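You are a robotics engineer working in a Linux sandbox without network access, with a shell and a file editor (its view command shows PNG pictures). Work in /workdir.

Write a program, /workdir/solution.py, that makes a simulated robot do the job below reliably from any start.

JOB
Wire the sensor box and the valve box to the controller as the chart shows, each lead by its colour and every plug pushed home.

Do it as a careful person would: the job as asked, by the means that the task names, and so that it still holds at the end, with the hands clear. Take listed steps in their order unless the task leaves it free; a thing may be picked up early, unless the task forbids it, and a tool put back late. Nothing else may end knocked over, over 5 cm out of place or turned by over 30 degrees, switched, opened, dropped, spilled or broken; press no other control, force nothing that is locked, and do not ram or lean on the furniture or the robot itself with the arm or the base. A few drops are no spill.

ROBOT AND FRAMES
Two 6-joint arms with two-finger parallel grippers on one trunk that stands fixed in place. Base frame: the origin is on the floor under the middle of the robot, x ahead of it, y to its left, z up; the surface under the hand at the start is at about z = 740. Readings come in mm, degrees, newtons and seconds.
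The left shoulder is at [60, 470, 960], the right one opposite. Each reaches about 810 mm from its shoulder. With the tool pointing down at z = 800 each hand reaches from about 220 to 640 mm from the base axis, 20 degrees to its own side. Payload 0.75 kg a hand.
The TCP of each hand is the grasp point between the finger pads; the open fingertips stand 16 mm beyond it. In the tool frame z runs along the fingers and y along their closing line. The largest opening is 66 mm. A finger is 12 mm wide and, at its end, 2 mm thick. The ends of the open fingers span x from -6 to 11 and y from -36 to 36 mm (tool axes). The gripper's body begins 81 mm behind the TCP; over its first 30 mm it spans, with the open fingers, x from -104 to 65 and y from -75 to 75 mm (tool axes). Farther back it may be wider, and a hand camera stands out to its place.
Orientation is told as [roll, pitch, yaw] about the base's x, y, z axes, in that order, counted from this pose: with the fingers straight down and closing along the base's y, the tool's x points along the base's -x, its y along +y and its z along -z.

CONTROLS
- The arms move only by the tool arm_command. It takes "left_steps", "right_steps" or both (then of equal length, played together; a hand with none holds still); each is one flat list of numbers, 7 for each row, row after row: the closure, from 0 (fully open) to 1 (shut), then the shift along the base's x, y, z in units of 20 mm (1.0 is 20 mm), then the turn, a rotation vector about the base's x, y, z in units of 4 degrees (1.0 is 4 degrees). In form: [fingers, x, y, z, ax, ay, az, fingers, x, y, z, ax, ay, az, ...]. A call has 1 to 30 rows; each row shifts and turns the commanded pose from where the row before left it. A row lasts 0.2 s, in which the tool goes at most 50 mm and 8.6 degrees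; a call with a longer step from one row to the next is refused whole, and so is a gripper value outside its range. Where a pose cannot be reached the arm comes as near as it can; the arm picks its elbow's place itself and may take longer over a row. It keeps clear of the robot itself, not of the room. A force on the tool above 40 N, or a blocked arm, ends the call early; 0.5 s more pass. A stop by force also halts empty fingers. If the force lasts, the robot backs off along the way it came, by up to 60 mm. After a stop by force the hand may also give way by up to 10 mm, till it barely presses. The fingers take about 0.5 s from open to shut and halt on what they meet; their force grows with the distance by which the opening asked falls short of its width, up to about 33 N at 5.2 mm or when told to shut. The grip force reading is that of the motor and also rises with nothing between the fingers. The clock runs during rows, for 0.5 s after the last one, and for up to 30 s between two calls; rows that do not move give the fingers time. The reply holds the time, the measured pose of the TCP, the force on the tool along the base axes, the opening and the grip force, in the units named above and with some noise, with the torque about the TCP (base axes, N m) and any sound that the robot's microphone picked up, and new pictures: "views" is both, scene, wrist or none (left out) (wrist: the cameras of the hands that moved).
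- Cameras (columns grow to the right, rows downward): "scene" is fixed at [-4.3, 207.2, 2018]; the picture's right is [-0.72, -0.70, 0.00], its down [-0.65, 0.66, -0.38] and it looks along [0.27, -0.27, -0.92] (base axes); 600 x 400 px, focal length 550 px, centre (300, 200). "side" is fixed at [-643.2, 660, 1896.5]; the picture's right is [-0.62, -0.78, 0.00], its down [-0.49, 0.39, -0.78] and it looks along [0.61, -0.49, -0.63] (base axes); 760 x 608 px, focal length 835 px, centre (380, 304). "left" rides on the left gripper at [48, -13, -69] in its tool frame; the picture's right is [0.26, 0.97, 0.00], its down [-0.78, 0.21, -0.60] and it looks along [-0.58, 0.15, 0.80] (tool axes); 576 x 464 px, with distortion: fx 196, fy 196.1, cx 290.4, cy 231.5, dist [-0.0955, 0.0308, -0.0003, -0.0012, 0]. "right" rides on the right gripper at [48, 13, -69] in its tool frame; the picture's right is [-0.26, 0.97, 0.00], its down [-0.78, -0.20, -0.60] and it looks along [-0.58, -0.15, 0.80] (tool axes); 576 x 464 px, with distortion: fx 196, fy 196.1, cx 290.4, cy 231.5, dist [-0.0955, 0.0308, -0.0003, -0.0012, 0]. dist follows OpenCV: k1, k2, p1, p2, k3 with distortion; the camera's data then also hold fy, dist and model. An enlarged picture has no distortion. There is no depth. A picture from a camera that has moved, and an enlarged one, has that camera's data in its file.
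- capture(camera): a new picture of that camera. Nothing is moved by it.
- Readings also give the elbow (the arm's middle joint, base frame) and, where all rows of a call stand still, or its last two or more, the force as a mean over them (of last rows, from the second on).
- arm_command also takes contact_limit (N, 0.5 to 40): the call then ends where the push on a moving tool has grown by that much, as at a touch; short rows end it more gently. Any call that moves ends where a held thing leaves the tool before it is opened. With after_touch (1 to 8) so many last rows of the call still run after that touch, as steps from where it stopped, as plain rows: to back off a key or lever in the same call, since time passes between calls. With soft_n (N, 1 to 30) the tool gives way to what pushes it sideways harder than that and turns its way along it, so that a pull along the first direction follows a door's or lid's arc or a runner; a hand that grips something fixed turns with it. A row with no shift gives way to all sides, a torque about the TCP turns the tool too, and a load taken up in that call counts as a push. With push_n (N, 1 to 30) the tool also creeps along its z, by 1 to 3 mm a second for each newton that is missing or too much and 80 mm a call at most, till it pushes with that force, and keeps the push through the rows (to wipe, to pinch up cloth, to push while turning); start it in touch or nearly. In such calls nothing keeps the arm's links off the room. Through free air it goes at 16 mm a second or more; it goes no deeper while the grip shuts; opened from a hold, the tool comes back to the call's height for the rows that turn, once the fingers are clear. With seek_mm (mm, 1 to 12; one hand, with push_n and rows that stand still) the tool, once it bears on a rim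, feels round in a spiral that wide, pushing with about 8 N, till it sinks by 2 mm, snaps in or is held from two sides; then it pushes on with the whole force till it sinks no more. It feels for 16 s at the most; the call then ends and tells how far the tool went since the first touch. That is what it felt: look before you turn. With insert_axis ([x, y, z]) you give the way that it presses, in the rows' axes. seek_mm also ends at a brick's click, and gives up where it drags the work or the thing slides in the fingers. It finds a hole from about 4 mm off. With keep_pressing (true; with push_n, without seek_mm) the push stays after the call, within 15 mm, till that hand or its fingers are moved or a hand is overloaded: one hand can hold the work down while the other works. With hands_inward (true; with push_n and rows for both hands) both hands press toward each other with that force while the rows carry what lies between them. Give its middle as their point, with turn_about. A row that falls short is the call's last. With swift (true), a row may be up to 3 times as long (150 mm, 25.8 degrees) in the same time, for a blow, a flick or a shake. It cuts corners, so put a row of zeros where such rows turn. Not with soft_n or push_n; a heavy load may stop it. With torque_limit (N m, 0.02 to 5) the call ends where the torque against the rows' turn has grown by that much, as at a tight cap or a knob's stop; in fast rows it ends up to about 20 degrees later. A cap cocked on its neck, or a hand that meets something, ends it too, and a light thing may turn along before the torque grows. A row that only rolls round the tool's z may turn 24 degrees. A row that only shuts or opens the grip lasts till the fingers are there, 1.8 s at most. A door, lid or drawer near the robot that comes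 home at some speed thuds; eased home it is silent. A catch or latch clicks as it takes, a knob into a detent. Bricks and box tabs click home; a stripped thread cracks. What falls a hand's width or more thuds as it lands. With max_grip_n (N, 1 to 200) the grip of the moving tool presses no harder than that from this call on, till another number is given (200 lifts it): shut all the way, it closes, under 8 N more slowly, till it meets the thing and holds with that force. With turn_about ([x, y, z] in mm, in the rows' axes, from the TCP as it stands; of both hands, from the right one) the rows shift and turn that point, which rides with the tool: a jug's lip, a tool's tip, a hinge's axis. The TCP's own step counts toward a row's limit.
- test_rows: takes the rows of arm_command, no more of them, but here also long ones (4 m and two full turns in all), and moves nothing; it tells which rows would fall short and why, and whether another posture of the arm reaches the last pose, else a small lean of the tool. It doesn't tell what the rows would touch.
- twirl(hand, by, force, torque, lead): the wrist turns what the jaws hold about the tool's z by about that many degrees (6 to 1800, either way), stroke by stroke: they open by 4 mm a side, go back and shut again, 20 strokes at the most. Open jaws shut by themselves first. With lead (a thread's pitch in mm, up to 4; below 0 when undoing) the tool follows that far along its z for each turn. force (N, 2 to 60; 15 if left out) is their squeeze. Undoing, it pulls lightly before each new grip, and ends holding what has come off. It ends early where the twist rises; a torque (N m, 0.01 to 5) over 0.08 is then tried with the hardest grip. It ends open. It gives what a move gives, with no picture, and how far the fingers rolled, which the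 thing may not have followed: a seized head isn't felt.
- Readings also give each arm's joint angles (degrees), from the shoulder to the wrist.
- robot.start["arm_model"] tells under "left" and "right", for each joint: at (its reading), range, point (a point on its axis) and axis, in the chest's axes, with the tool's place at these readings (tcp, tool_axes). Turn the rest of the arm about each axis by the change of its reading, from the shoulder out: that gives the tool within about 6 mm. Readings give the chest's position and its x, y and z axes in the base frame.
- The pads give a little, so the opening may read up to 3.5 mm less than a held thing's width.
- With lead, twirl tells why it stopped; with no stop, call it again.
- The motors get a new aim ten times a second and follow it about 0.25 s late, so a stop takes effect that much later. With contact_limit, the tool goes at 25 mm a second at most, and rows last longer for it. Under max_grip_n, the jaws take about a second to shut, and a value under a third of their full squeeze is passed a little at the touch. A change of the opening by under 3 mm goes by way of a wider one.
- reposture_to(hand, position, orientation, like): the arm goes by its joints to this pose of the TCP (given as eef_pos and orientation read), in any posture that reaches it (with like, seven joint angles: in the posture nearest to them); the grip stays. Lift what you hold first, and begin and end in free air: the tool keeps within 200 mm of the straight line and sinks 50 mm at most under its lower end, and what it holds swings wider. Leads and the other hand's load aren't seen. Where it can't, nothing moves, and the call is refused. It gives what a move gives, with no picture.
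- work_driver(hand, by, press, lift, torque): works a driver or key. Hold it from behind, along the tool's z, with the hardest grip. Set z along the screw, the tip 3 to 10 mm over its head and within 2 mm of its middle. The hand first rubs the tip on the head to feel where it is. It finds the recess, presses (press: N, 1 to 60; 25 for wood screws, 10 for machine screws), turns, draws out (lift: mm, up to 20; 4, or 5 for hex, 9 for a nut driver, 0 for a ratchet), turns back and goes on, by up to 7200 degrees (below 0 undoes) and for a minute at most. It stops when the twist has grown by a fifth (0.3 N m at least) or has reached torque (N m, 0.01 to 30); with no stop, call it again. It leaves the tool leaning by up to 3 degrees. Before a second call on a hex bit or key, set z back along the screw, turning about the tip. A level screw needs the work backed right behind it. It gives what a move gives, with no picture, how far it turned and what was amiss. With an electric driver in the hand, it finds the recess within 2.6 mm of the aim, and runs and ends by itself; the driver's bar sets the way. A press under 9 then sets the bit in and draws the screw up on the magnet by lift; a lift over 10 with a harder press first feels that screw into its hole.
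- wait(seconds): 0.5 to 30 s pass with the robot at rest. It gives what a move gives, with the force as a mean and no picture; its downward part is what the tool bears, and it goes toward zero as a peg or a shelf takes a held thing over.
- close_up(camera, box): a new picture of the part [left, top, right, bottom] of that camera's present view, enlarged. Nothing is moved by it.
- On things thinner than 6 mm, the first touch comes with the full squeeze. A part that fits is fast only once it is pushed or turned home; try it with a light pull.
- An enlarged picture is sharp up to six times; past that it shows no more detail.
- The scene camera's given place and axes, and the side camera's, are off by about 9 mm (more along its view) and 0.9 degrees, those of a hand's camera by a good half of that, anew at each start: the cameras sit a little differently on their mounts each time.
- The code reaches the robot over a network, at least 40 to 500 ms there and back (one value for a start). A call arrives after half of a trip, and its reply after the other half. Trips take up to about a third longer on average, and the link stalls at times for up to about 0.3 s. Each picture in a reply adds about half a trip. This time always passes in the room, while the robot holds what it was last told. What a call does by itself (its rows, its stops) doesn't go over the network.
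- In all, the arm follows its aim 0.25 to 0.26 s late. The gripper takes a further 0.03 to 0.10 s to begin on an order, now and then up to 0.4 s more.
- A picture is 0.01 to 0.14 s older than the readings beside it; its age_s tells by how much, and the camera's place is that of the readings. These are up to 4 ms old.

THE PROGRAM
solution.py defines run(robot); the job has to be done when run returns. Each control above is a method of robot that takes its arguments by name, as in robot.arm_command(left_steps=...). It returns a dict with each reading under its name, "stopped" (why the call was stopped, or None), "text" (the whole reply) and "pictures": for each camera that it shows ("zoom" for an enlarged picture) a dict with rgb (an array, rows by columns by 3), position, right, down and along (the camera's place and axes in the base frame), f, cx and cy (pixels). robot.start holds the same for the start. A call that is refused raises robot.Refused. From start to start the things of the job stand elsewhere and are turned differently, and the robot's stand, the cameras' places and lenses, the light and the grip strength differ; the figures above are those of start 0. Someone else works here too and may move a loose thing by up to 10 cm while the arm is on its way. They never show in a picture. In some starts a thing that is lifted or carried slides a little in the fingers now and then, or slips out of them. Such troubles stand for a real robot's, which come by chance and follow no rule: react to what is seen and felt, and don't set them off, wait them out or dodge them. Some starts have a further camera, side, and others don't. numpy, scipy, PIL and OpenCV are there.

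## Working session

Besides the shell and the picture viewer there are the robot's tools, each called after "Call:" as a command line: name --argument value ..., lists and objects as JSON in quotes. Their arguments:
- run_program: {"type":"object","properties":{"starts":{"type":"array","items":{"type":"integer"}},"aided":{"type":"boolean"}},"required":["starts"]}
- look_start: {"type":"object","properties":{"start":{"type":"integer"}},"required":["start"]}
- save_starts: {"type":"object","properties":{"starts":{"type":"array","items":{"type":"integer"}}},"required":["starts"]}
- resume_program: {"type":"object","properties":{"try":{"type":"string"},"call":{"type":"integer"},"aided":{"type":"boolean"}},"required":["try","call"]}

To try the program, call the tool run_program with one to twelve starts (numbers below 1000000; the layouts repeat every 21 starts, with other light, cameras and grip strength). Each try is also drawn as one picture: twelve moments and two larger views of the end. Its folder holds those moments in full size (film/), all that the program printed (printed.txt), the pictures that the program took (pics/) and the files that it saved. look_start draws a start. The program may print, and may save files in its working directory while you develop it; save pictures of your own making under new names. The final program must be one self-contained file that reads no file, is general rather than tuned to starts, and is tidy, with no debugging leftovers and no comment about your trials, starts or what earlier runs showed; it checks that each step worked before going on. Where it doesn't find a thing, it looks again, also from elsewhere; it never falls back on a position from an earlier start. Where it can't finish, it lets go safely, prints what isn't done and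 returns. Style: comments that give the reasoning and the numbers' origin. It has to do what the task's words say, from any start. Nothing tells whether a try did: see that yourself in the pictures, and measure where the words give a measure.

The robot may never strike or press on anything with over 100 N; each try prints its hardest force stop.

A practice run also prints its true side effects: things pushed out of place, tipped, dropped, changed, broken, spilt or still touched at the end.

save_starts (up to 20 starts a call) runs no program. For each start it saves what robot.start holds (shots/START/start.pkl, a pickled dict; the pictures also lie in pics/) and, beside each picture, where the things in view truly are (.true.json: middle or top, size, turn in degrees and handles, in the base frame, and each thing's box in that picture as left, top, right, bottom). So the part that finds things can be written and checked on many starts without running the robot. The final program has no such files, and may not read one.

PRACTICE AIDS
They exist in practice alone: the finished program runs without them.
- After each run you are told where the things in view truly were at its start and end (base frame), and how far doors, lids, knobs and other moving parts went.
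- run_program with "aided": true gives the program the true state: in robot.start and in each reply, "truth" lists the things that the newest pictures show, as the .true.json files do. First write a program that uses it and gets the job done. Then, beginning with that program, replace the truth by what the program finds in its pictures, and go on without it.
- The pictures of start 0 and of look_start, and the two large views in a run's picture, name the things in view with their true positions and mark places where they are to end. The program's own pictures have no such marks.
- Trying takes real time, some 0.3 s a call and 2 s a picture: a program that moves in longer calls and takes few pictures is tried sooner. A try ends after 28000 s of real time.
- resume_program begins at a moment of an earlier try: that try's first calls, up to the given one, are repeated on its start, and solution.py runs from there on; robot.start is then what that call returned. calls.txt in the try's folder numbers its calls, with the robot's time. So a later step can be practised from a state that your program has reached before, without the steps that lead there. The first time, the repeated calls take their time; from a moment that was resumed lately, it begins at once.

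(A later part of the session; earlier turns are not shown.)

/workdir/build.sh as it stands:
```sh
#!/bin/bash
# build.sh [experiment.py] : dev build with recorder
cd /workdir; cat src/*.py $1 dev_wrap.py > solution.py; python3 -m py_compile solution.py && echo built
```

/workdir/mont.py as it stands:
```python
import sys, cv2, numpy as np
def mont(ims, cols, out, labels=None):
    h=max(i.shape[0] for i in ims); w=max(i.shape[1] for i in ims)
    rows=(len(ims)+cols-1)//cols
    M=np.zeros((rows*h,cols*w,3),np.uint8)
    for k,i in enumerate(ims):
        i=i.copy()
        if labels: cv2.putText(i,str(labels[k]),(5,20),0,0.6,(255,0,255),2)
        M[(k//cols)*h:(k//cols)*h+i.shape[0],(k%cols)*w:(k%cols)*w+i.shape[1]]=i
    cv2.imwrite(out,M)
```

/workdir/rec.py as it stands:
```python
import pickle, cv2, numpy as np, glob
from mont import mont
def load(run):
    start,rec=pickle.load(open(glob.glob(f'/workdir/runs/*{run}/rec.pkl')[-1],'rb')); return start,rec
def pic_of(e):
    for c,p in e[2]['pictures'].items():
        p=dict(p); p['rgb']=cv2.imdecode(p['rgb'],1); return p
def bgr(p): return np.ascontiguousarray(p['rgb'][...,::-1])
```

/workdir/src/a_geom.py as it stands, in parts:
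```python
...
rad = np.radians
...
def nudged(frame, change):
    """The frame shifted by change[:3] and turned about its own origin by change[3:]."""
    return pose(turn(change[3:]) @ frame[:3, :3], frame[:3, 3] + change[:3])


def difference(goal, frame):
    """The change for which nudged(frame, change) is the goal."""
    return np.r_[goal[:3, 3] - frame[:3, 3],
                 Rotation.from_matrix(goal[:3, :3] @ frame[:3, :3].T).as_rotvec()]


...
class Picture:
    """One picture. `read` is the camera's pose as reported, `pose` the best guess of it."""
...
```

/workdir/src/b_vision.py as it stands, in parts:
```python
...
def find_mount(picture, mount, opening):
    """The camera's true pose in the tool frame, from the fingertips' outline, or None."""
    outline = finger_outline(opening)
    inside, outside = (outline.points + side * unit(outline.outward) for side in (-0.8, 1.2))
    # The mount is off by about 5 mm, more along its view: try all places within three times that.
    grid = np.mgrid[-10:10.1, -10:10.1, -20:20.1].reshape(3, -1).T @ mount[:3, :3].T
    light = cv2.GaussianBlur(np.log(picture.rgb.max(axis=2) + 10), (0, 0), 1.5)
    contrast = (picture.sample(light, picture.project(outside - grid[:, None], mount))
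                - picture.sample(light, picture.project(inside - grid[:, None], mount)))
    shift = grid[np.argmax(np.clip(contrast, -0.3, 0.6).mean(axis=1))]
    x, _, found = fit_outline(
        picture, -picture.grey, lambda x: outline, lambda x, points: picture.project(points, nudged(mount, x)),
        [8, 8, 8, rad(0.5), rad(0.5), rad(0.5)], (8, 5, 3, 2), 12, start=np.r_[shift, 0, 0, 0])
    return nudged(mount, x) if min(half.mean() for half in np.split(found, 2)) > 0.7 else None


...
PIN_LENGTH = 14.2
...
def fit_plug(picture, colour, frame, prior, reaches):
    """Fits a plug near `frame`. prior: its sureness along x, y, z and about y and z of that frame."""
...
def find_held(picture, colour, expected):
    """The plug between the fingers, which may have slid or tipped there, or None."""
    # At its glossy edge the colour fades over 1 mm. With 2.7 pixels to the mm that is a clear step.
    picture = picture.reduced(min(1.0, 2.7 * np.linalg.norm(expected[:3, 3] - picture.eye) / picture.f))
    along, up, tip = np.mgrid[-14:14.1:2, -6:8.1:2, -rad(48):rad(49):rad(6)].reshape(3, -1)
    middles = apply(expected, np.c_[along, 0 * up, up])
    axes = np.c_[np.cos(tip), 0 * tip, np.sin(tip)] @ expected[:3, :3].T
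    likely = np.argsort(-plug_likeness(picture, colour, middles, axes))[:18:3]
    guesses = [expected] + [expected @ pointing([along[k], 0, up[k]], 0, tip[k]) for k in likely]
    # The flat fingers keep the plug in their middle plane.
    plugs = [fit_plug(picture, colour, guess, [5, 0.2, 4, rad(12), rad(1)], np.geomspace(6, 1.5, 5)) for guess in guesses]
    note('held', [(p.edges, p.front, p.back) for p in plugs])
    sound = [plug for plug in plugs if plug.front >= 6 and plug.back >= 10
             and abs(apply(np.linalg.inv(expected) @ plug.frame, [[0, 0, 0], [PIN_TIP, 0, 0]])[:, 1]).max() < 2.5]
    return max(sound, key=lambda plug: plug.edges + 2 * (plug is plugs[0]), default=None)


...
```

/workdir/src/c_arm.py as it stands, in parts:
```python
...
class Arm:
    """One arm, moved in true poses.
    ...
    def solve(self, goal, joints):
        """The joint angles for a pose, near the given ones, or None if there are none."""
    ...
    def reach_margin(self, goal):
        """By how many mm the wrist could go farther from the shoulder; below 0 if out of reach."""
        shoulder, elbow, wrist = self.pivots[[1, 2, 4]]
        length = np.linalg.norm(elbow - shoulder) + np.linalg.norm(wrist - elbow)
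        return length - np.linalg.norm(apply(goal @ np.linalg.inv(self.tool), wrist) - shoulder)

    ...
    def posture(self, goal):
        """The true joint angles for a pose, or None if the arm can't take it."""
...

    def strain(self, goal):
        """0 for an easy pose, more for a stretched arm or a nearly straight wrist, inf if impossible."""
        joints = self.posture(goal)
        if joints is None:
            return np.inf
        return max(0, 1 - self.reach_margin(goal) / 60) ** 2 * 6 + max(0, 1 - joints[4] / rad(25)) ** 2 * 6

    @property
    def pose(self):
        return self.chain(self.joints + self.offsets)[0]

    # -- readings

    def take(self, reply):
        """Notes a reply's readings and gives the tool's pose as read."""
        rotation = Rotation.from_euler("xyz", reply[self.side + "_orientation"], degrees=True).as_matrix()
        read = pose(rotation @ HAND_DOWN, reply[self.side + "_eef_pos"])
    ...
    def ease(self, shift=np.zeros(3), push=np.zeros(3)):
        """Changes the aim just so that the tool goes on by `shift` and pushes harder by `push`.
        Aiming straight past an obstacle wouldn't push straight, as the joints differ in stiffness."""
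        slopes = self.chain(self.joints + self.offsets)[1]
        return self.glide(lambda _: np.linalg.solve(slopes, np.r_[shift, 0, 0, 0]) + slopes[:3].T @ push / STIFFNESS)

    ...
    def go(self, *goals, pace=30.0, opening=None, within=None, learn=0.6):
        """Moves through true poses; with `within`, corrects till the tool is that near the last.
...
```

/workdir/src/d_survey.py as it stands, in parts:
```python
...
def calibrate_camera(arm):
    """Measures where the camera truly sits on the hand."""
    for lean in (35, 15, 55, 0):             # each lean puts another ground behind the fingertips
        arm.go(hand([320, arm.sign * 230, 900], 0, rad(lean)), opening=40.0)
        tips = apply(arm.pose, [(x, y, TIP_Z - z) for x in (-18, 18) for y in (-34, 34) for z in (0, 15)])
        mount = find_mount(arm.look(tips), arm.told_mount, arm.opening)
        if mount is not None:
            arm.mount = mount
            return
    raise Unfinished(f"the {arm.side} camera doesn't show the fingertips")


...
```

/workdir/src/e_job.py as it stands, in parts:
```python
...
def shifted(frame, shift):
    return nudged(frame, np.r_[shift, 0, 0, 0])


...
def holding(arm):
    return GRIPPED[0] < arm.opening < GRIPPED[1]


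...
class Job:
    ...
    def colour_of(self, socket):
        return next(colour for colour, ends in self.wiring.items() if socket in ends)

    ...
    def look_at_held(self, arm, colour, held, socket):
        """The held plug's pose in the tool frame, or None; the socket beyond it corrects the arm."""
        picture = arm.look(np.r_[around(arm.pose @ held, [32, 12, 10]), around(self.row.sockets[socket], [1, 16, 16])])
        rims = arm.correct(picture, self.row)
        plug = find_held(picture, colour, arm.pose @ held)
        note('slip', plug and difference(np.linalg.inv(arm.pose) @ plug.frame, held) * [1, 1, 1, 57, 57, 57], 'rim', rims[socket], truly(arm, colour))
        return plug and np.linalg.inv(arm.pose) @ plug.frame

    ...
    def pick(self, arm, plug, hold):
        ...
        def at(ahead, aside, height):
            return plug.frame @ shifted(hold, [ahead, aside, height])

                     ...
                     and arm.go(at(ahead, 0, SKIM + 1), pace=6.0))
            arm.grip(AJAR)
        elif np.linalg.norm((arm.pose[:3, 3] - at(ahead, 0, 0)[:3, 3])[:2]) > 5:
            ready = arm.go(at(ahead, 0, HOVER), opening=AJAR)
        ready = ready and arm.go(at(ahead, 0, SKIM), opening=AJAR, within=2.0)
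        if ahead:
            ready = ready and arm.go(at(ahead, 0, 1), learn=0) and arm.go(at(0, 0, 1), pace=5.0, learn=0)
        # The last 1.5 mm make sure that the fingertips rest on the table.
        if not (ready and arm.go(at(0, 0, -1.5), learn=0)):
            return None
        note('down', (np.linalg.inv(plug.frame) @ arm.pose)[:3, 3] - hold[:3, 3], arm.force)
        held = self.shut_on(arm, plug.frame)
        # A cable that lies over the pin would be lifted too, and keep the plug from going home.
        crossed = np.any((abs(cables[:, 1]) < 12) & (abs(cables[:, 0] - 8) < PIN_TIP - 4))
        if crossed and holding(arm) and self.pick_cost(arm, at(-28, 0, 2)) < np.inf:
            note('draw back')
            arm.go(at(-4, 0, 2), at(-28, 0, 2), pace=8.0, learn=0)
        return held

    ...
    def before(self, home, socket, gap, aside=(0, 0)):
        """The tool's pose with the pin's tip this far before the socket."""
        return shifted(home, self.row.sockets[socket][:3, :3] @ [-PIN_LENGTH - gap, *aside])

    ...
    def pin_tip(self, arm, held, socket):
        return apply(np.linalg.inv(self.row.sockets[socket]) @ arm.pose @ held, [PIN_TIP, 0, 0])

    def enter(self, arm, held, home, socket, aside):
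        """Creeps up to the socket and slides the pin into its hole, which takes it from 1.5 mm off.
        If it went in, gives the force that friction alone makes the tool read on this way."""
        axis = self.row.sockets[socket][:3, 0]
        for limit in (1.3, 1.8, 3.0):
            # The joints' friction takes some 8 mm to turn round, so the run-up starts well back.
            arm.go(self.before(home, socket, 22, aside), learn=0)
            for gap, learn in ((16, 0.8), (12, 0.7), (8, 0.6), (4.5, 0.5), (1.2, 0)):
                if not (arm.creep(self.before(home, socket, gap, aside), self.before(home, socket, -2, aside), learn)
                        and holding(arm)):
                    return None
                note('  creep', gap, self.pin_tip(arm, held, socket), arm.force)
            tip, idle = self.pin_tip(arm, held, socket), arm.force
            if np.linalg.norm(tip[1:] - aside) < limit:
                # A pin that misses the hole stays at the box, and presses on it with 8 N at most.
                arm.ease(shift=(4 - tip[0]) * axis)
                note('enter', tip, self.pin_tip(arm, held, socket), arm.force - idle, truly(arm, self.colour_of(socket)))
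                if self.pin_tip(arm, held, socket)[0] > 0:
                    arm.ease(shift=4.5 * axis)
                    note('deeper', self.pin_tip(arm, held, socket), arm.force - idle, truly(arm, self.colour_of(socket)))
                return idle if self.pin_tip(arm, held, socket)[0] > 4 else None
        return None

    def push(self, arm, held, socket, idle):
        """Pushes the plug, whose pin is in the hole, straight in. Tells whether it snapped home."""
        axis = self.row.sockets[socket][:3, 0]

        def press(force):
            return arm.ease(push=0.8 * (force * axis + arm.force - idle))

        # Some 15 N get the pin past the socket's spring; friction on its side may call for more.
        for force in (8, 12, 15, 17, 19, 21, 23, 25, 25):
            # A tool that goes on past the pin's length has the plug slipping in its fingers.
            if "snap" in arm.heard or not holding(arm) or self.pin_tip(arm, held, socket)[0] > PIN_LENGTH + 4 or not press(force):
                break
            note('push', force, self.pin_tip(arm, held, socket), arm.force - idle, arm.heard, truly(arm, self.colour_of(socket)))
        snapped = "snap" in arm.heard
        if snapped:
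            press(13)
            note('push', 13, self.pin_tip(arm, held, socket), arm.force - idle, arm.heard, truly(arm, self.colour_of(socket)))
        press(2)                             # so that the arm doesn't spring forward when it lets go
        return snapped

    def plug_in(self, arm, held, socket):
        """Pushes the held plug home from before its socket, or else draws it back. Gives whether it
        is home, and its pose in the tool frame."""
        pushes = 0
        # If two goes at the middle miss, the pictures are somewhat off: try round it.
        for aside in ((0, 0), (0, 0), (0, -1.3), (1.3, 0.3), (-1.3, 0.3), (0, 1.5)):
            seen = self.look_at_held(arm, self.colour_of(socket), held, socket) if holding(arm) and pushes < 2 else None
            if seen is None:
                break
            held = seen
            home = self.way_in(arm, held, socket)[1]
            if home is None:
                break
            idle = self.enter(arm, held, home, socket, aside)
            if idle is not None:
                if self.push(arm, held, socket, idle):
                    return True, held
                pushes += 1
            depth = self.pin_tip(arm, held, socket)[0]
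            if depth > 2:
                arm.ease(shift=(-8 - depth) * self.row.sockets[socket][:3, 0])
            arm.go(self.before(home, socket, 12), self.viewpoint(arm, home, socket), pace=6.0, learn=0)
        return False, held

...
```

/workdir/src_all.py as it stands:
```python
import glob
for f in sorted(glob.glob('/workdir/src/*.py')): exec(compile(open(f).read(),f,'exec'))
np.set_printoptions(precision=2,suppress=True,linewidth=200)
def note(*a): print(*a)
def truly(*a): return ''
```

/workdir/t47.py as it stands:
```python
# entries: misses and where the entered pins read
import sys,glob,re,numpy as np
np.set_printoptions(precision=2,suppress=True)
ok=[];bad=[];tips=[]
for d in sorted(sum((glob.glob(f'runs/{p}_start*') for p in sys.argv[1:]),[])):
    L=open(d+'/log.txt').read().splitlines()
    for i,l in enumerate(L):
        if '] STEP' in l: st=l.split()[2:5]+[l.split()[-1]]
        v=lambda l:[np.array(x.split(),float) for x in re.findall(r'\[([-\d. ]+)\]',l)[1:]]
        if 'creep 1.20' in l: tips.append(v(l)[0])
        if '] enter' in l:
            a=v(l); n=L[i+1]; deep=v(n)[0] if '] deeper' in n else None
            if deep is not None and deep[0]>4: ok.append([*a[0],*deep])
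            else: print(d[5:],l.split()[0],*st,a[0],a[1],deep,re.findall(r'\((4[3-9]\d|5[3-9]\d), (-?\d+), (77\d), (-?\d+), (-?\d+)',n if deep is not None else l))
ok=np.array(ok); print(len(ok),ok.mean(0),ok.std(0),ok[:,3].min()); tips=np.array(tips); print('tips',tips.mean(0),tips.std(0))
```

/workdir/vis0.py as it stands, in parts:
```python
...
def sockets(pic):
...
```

```bash
cd /workdir && python3 - <<'EOF'
p='src/b_vision.py'; s=open(p).read()
s=s.replace('''    grid = np.mgrid[-10:10.1, -10:10.1, -20:20.1].reshape''','''    grid = np.mgrid[-15:15.1, -15:15.1, -24:24.1:2].reshape''')
s=s.replace('''    return max(sound, key=lambda plug: plug.edges + 2 * (plug is plugs[0]), default=None)
''','''    if sound:
        return max(sound, key=lambda plug: plug.edges + 2 * (plug is plugs[0]))
    # If the camera sits far to one side, a finger hides the front. The back alone will do for a
    # plug that has stayed as it was gripped.
    plug = fit_plug(picture, colour, expected, [3, 0.2, 1.2, rad(1.2), rad(1)], np.geomspace(6, 1.5, 5))
    note('back only', plug.edges, plug.front, plug.back)
    return plug if plug.back >= 15 and plug.edges >= 30 else None
''')
open(p,'w').write(s)
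p='src/d_survey.py'; s=open(p).read()
s=s.replace("for x in (-18, 18) for y in (-34, 34) for z in (0, 15)])","for x in (-22, 22) for y in (-46, 46) for z in (0, 15)])")
open(p,'w').write(s)
p='src/e_job.py'; s=open(p).read()
s=s.replace('''        """The tool's pose with the pin's tip this far before the socket."""
        return shifted(home, self.row.sockets[socket][:3, :3] @ [-PIN_LENGTH - gap, *aside])''','''        """The tool's pose with the pin's tip this far before the socket, and `aside` to the left and up."""
        return shifted(home, self.row.sockets[socket][:3, :3] @ [-PIN_LENGTH - gap, *aside])''')
s=s.replace('''        # If two goes at the middle miss, the pictures are somewhat off: try round it.
        for aside in ((0, 0), (0, 0), (0, -1.3), (1.3, 0.3), (-1.3, 0.3), (0, 1.5)):
            seen = self.look_at_held(arm, self.colour_of(socket), held, socket) if holding(arm) and pushes < 2 else None''','''        # The hand sinks by 0.5 mm as it goes in. The pictures may be a millimetre off, so try round that.
        for aside in ((0, 0.5), (0, 1.3), (1.3, 0.3), (-1.3, 0.3), (0, -1.0), (0, 2.5)):
            seen = self.look_at_held(arm, self.colour_of(socket), held, socket) if holding(arm) and jams < 2 else None''')
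s=s.replace("        pushes = 0\n","        jams = 0\n")
s=s.replace('''            if idle is not None:
                if self.push(arm, held, socket, idle):
                    return True, held
                pushes += 1
            depth = self.pin_tip(arm, held, socket)[0]
''','''            if idle is not None and self.push(arm, held, socket, idle):
                return True, held
            depth = self.pin_tip(arm, held, socket)[0]
            jams += depth > 6
''')
s=s.replace("return idle if self.pin_tip(arm, held, socket)[0] > 4 else None","return idle if self.pin_tip(arm, held, socket)[0] > 1.2 else None")
s=s.replace('''            # A tool that goes on past the pin's length has the plug slipping in its fingers.
            if "snap" in arm.heard or not holding(arm) or self.pin_tip(arm, held, socket)[0] > PIN_LENGTH + 4 or not press(force):
                break
            note('push', force, self.pin_tip(arm, held, socket), arm.force - idle, arm.heard, truly(arm, self.colour_of(socket)))
''','''            going = press(force) and holding(arm) and "snap" not in arm.heard
            note('push', force, self.pin_tip(arm, held, socket), arm.force - idle, arm.heard, truly(arm, self.colour_of(socket)))
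            # More force would tip a plug whose pin is still on the rim. A tool that goes on past
            # the pin's length has the plug slipping in its fingers.
            if not (going and 4.2 < self.pin_tip(arm, held, socket)[0] < PIN_LENGTH + 4):
                break
''')
s=s.replace('''        if not (ready and arm.go(at(0, 0, -1.5), learn=0)):
            return None
''','''        if not (ready and arm.go(at(0, 0, -1.5), learn=0)):
            return None
        for _ in range(2):                   # far from the shoulder, friction may stop the arm short
            short = difference(at(0, 0, 0), arm.pose)[:3]
            if short[2] < -2.5:
                note('short', short, arm.force)
                arm.ease(shift=short)
''')
open(p,'w').write(s)
EOF
for r in 0 4 5; do echo == $r; grep -B7 SETBACK runs/018_start$r/log.txt | grep -v -E "steps|over " | cut -c1-175; done | tail -32; python3 - <<'EOF'
exec(open('/workdir/src_all.py').read())
from rec import *
import time
start,rec=load('018_start10')
class R: pass
r=R(); r.start=start; a=Arm(r,'right'); 
for k in (16,20):
    t=time.time(); m=find_mount(Picture(pic_of(rec[k-1])),a.told_mount,rec[k-2][2]['right_gripper_width']); print(m is not None and m[:3,3],time.time()-t)
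m=find_mount(Picture(start['pictures']['right']),a.told_mount,66); print(m is not None and m[:3,3])
EOF
```

```text
== 0
[117] STEP yellow 4 right [424.11 -46.77 744.32] 20.00
[120] way down 13 ((0.0), 0, 0) plain 0.00
[125] down [-1.28  4.09  9.26] [ 0.4 -0.5  0.9]
[126] grip 0.00
[128] SETBACK
--
[230] push 17 [14.62  0.23  0.68] [-17.9   2.4   1.4] snap [(500, -173, 776, 0, 1), (500, -310, 776, 0, 0)]
[231] push 13 [14.58  0.38  0.56] [-14.6   0.2   0.7] None [(500, -173, 776, 0, 1), (500, -310, 776, 0, 0)]
[237] STEP yellow 4 right [430.49 -41.99 744.32] 20.00
[239] way down 137 ((0.11666666666666667), 0, -14) plain 0.00
[249] SETBACK
--
[252] STEP yellow 4 right [430.43 -41.92 744.32] 20.00
[252] ASIDE yellow [430.43 -41.92 744.32] 1.14
[255] way down 94 ((0.0), 0, 0) plain 0.00
[258] down [0.11 0.44 1.29] [-4.9  5.7  3.6]
[259] grip 10.90
[259] put down [369.06 -22.38 756.28] 0.43
[262] SETBACK
== 4
[58] push 13 [14.78 -0.06 -1.05] [-11.9  -1.4   0. ] None [(413, 142, 746, 16, 0), (500, 63, 775, -1, 2)]
[64] STEP green 5 left [408.41 -20.82 741.81] 25.00
[72] SETBACK
== 5
[273] STEP green 8 right [352.64 -22.37 743.5 ] 25.00
[275] way down 447 ((0.822291397861158), -16, 0) plain 1.00
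[280] down [-3.48  0.11 -1.56] [0.4 3.6 6.2]
[281] grip 12.60
[283] SETBACK
False 0.876429557800293
False 0.6301772594451904
[ 48.99   6.65 -58.34]
```

```bash
cd /workdir && awk -F'[][]' '$2>=237 && $2<=249' runs/018_start0/log.txt | grep -v -E "steps|over r" | cut -c1-200;  awk -F'[][]' '$2>=64 && $2<=72' runs/018_start4/log.txt | grep -v -E "steps" | cut -c1-260; python3 - <<'EOF'
import sys; sys.path.insert(0,'/workdir')
from rec import *
np.set_printoptions(precision=1,suppress=True,linewidth=200)
start,rec=load('018_start0')
for k in list(range(120,127))+list(range(239,250)):
    n,kw,r=rec[k-1]
    if n=='arm_command': print(k,len(kw['right_steps'])//7,np.array(r['right_eef_pos']),np.array(r['right_joint angles']),np.array(r['right_wrist_force']),r['stopped'])
ims=[]
for run,ks in (('018_start4',(66,68,70)),('018_start5',(275,)),('018_start0',(239,))):
    start,rec=load(run)
    for k in ks:
        if rec[k-1][2]['pictures']: ims.append((f'{run[4:]} {k}',cv2.resize(cv2.rotate(bgr(pic_of(rec[k-1])),cv2.ROTATE_180),(460,370))))
mont([m for _,m in ims],3,'/workdir/v/a.png',[n for n,_ in ims])
EOF
```

```text
[237] STEP yellow 4 right [430.49 -41.99 744.32] 20.00
[239] hover yellow [430.49 -41.99 744.32] [([431.1, -41.0, 745.2], -55, 85)] [(500, 140, 776, -1, 0), (435, -45, 746, -55, 0)]
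[239] way down 137 ((0.11666666666666667), 0, -14) plain 0.00
[249] SETBACK
[64] over left {'red': [(429.0, 313.0, 22, 91), (452.0, 256.0, 22, 90)], 'yellow': [(412.0, 141.0, 16, 89)], 'green': [(426.0, -40.0, -38, 85), (408.0, -21.0, -29, 87)], 'blue': [(441.0, -128.0, -19, 89), (419.0, -185.0, -19, 90)]}
[64] STEP green 5 left [408.41 -20.82 741.81] 25.00
[66] hover green [408.41 -20.82 741.81] [([423.1, -38.3, 744.1], -37, 89), ([376.6, -69.4, 744.0], -32, 87)] [(426, -40, 746, -38, 0), (379, -71, 746, -31, 0)]
[68] hover green [408.41 -20.82 741.81] [([376.8, -68.8, 743.7], -33, 82), ([423.6, -38.2, 743.7], -37, 70)] [(426, -40, 746, -38, 0), (379, -71, 746, -31, 0)]
[70] hover green [408.41 -20.82 741.81] [([423.1, -38.6, 744.3], -37, 87)] [(426, -40, 746, -38, 0), (379, -71, 746, -31, 0)]
[72] SETBACK
121 8 [426.3 -51.2 764.8] [ 55.2  63.    0.   44.6 -18.2  81.1 113.9] [0.2 1.3 1.6] None
122 7 [426.3 -50.5 767.2] [ 55.2  63.    0.   44.1 -18.   81.6 114. ] [-1.5 -2.3 -0.9] None
123 7 [427.1 -48.8 767.4] [ 55.2  62.7   0.   44.6 -18.   80.8 114. ] [ 5.2  7.1 -1.7] None
124 7 [426.6 -49.6 768.4] [ 55.2  62.6   0.   44.6 -18.   81.1 114. ] [ 2.2  3.8 -1.7] None
125 7 [429.9 -44.7 766.6] [ 55.2  62.7   0.   44.6 -18.   79.3 114.5] [ 0.4 -0.5  0.9] None
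126 4 [430.8 -44.2 768.9] [ 55.2  62.4   0.   44.6 -18.2  79.2 114.5] [-0.2 -1.5  4.8] None
240 4 [429.5 -44.7 796.8] [ 55.3  60.8   0.   42.5 -18.2  83.9 107.2] [-0.9 -0.9 -0.5] None
241 9 [422.1 -51.2 800.1] [ 55.4  58.6   0.   46.3 -17.7  83.4 113.1] [ 5.1  7.5 -1.4] None
242 7 [421.2 -51.9 802.6] [ 55.4  57.5   0.   47.9 -17.7  82.5 113.5] [ 4.4  6.9 -1.1] None
243 9 [422.  -49.1 779.4] [ 55.6  60.2   0.   47.1 -17.8  80.6 114.7] [-3.9 -6.2  1. ] None
244 7 [420.9 -50.4 773. ] [ 55.6  60.2   0.   48.3 -17.9  79.3 115. ] [1.9 2.5 0.2] None
245 8 [433.4 -41.8 773.8] [ 55.   64.5   0.   39.5 -17.7  83.2 113.2] [-4.8 -7.1  0.7] None
246 4 [433.5 -42.  773.9] [ 55.   64.5   0.   39.5 -17.8  83.3 113.3] [2.  2.8 0.8] None
247 7 [433.8 -42.3 773.6] [ 55.   64.8   0.   38.9 -17.8  83.7 113. ] [-2.9 -3.5  0.7] None
248 4 [433.4 -42.4 773.5] [ 55.   64.8   0.   39.  -17.8  83.7 113.1] [-2.3 -3.1 -0.8] None
249 10 [427.6 -31.1 813.8] [ 56.1  64.8   0.   31.3 -17.6  91.6 111.5] [-1.7 -3.1 -1.2] None
```

View /workdir/v/a.png

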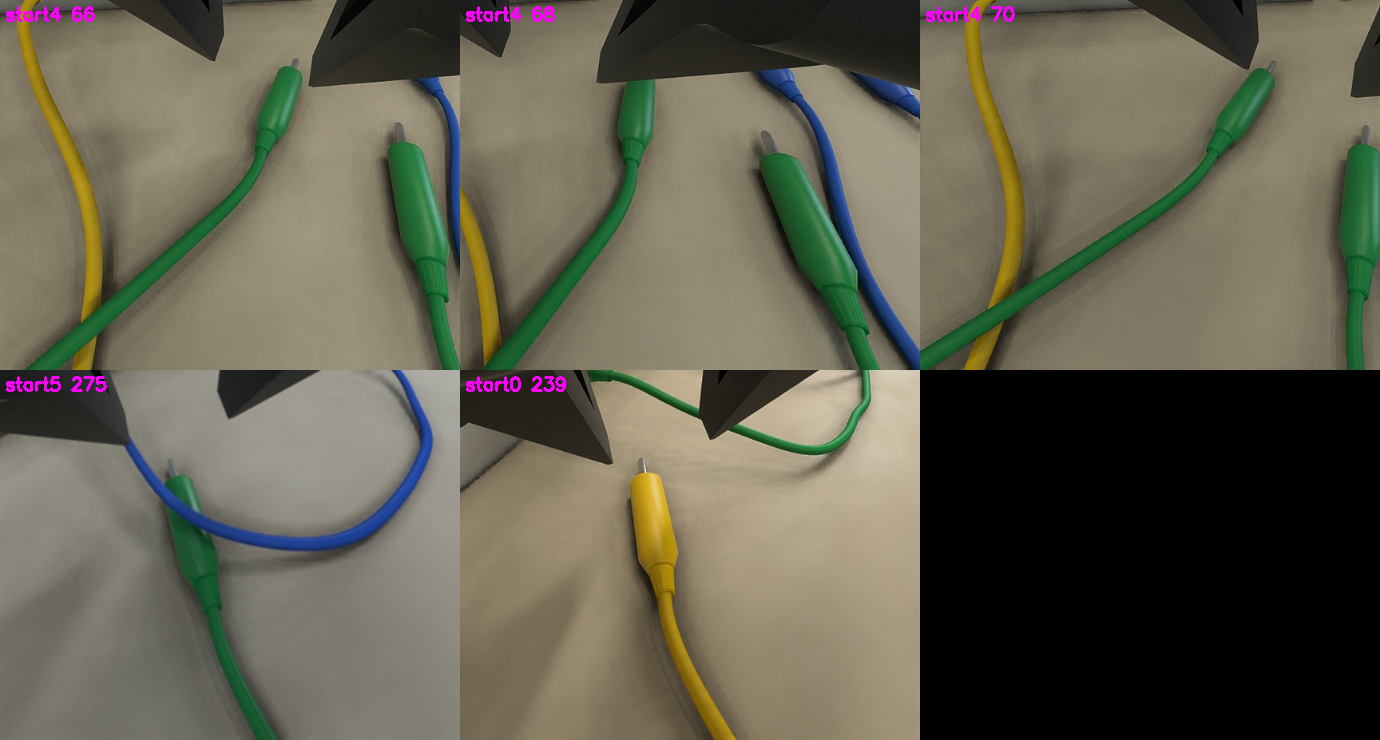

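```bash
cd /workdir && cat > t48.py <<'EOF'
# t48.py run side a b : commanded pose vs read
import sys
exec(open('src_all.py').read())
from rec import *
start,rec=load(sys.argv[1]); side=sys.argv[2]
class R: pass
r=R(); r.start=start; a=Arm(r,side); cmd=a.aim.copy()
print(np.degrees(a.limits).T)
for k,(n,kw,rp) in enumerate(rec,1):
    if n!='arm_command' or side+'_steps' not in kw: continue
    for row in np.reshape(kw[side+'_steps'],(-1,7)): cmd=nudged(cmd,np.r_[row[1:4]*20,row[4:]*rad(4)])
    read=a.take(rp)
    if rp['stopped']: cmd=read
    if int(sys.argv[3])<=k<=int(sys.argv[4]):
        q=a.solve(cmd,a.joints); print(k,cmd[:3,3],'read',read[:3,3],'margin %.0f'%a.reach_margin(cmd),None if q is None else np.degrees(q).round(1),np.degrees(a.joints).round(1))
print(rec[int(sys.argv[4])-1][2]['text'][:300])
EOF
python3 t48.py 018_start0 right 119 125; python3 t48.py 018_start0 right 243 247 | tail -n +3
```

```text
[[-175. -104.    2. -175. -105. -175.]
 [ 175.   70.  178.  175.  126.  175.]]
119 [424.94 -50.95 791.72] read [426.5 -53.  792.9] margin 25 [ 55.2  60.2  44.7 -17.6  83.7 112.9] [ 55.2  60.6  44.  -18.4  84.6 112.7]
121 [428.28 -50.6  765.91] read [426.3 -51.2 764.8] margin 26 [ 54.8  62.6  44.9 -17.4  80.4 113.9] [ 55.2  63.   44.5 -18.2  81.2 113.9]
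122 [430.7  -46.2  779.87] read [426.3 -50.5 767.2] margin 26 [ 54.7  61.1  44.9 -17.1  80.3 113.9] [ 55.2  63.   44.1 -18.   81.7 113.9]
123 [431.26 -44.75 783.22] read [427.1 -48.8 767.4] margin 26 [ 54.7  60.6  45.2 -17.   79.9 113.9] [ 55.2  62.8  44.4 -18.   80.9 113.9]
124 [431.3  -44.38 786.2 ] read [426.6 -49.6 768.4] margin 26 [ 54.7  60.2  45.3 -16.9  80.  113.8] [ 55.2  62.6  44.5 -18.   81.2 113.9]
125 [431.87 -43.21 765.64] read [429.9 -44.7 766.6] margin 25 [ 54.7  62.6  44.5 -16.9  78.5 114.3] [ 55.2  62.8  44.4 -18.   79.5 114.5]
time_s: 259.8
left_eef_pos: [296.9, 394.5, 943.8]
left_orientation: [-1.0, -22.0, 0.0]
left_wrist_force: [2.1, -0.8, -1.4]
left_mean force: [0.95, -1.24, -0.15]
left_wrist_torque: [-0.01, -0.04, 0.04]
left_gripper_width: 65.9
left_grasp_force: 0.2
left_joint angles: [24.0, -29.7, 0.0, 143.6, -10.9, 
243 [422.71 -45.2  782.63] read [422.  -49.1 779.4] margin 31 [ 55.4  59.3  48.  -16.9  78.9 114.9] [ 55.6  60.2  47.1 -17.9  80.6 114.7]
244 [423.69 -51.5  775.92] read [420.9 -50.4 773. ] margin 33 [ 54.9  59.4  49.2 -16.9  78.4 114.9] [ 55.6  60.2  48.3 -17.9  79.3 114.9]
245 [438.07 -41.39 779.21] read [433.4 -41.8 773.8] margin 18 [ 54.3  63.9  39.4 -16.8  82.7 112.8] [ 55.   64.6  39.3 -17.7  83.3 113.2]
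246 [438.07 -41.39 779.21] read [433.5 -42.  773.9] margin 18 [ 54.3  63.9  39.4 -16.8  82.7 112.8] [ 55.   64.6  39.3 -17.8  83.4 113.2]
247 [438.14 -42.16 777.88] read [433.8 -42.3 773.6] margin 18 [ 54.3  64.1  39.3 -16.8  82.8 112.6] [ 55.   65.   38.6 -17.8  83.9 112.9]
time_s: 518.9
left_eef_pos: [296.5, 395.7, 944.0]
left_orientation: [-1.0, -22.1, 0.1]
left_wrist_force: [-0.4, -0.7, 0.2]
left_mean force: [0.02, -0.1, 0.22]
left_wrist_torque: [0.0, 0.01, 0.02]
left_gripper_width: 65.9
left_grasp_force: 0.0
left_joint angles: [23.7, -30.0, 0.0, 143.7, -10.8, 46.1,
```

```bash
cd /workdir && python3 - <<'EOF'
p='src/c_arm.py'; s=open(p).read()
a=s.index('    def strain('); b=s.index('    @property\n    def pose')
s=s[:a]+'''    def strain(self, goal):
        """0 for an easy pose and inf for an impossible one. A stretched arm, a nearly straight
        wrist and a joint near its limit each add up to 6."""
        joints = self.posture(goal)
        if joints is None:
            return np.inf
        to_limit = abs((joints - self.offsets)[:, None] - self.limits).min()
        room = np.array([self.reach_margin(goal) / 60, joints[4] / rad(25), (to_limit - rad(5)) / rad(8)])
        return 6 * (np.maximum(1 - room, 0) ** 2).sum()

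'''+s[b:]
open(p,'w').write(s)
EOF
./build.sh
```

```text
built
```

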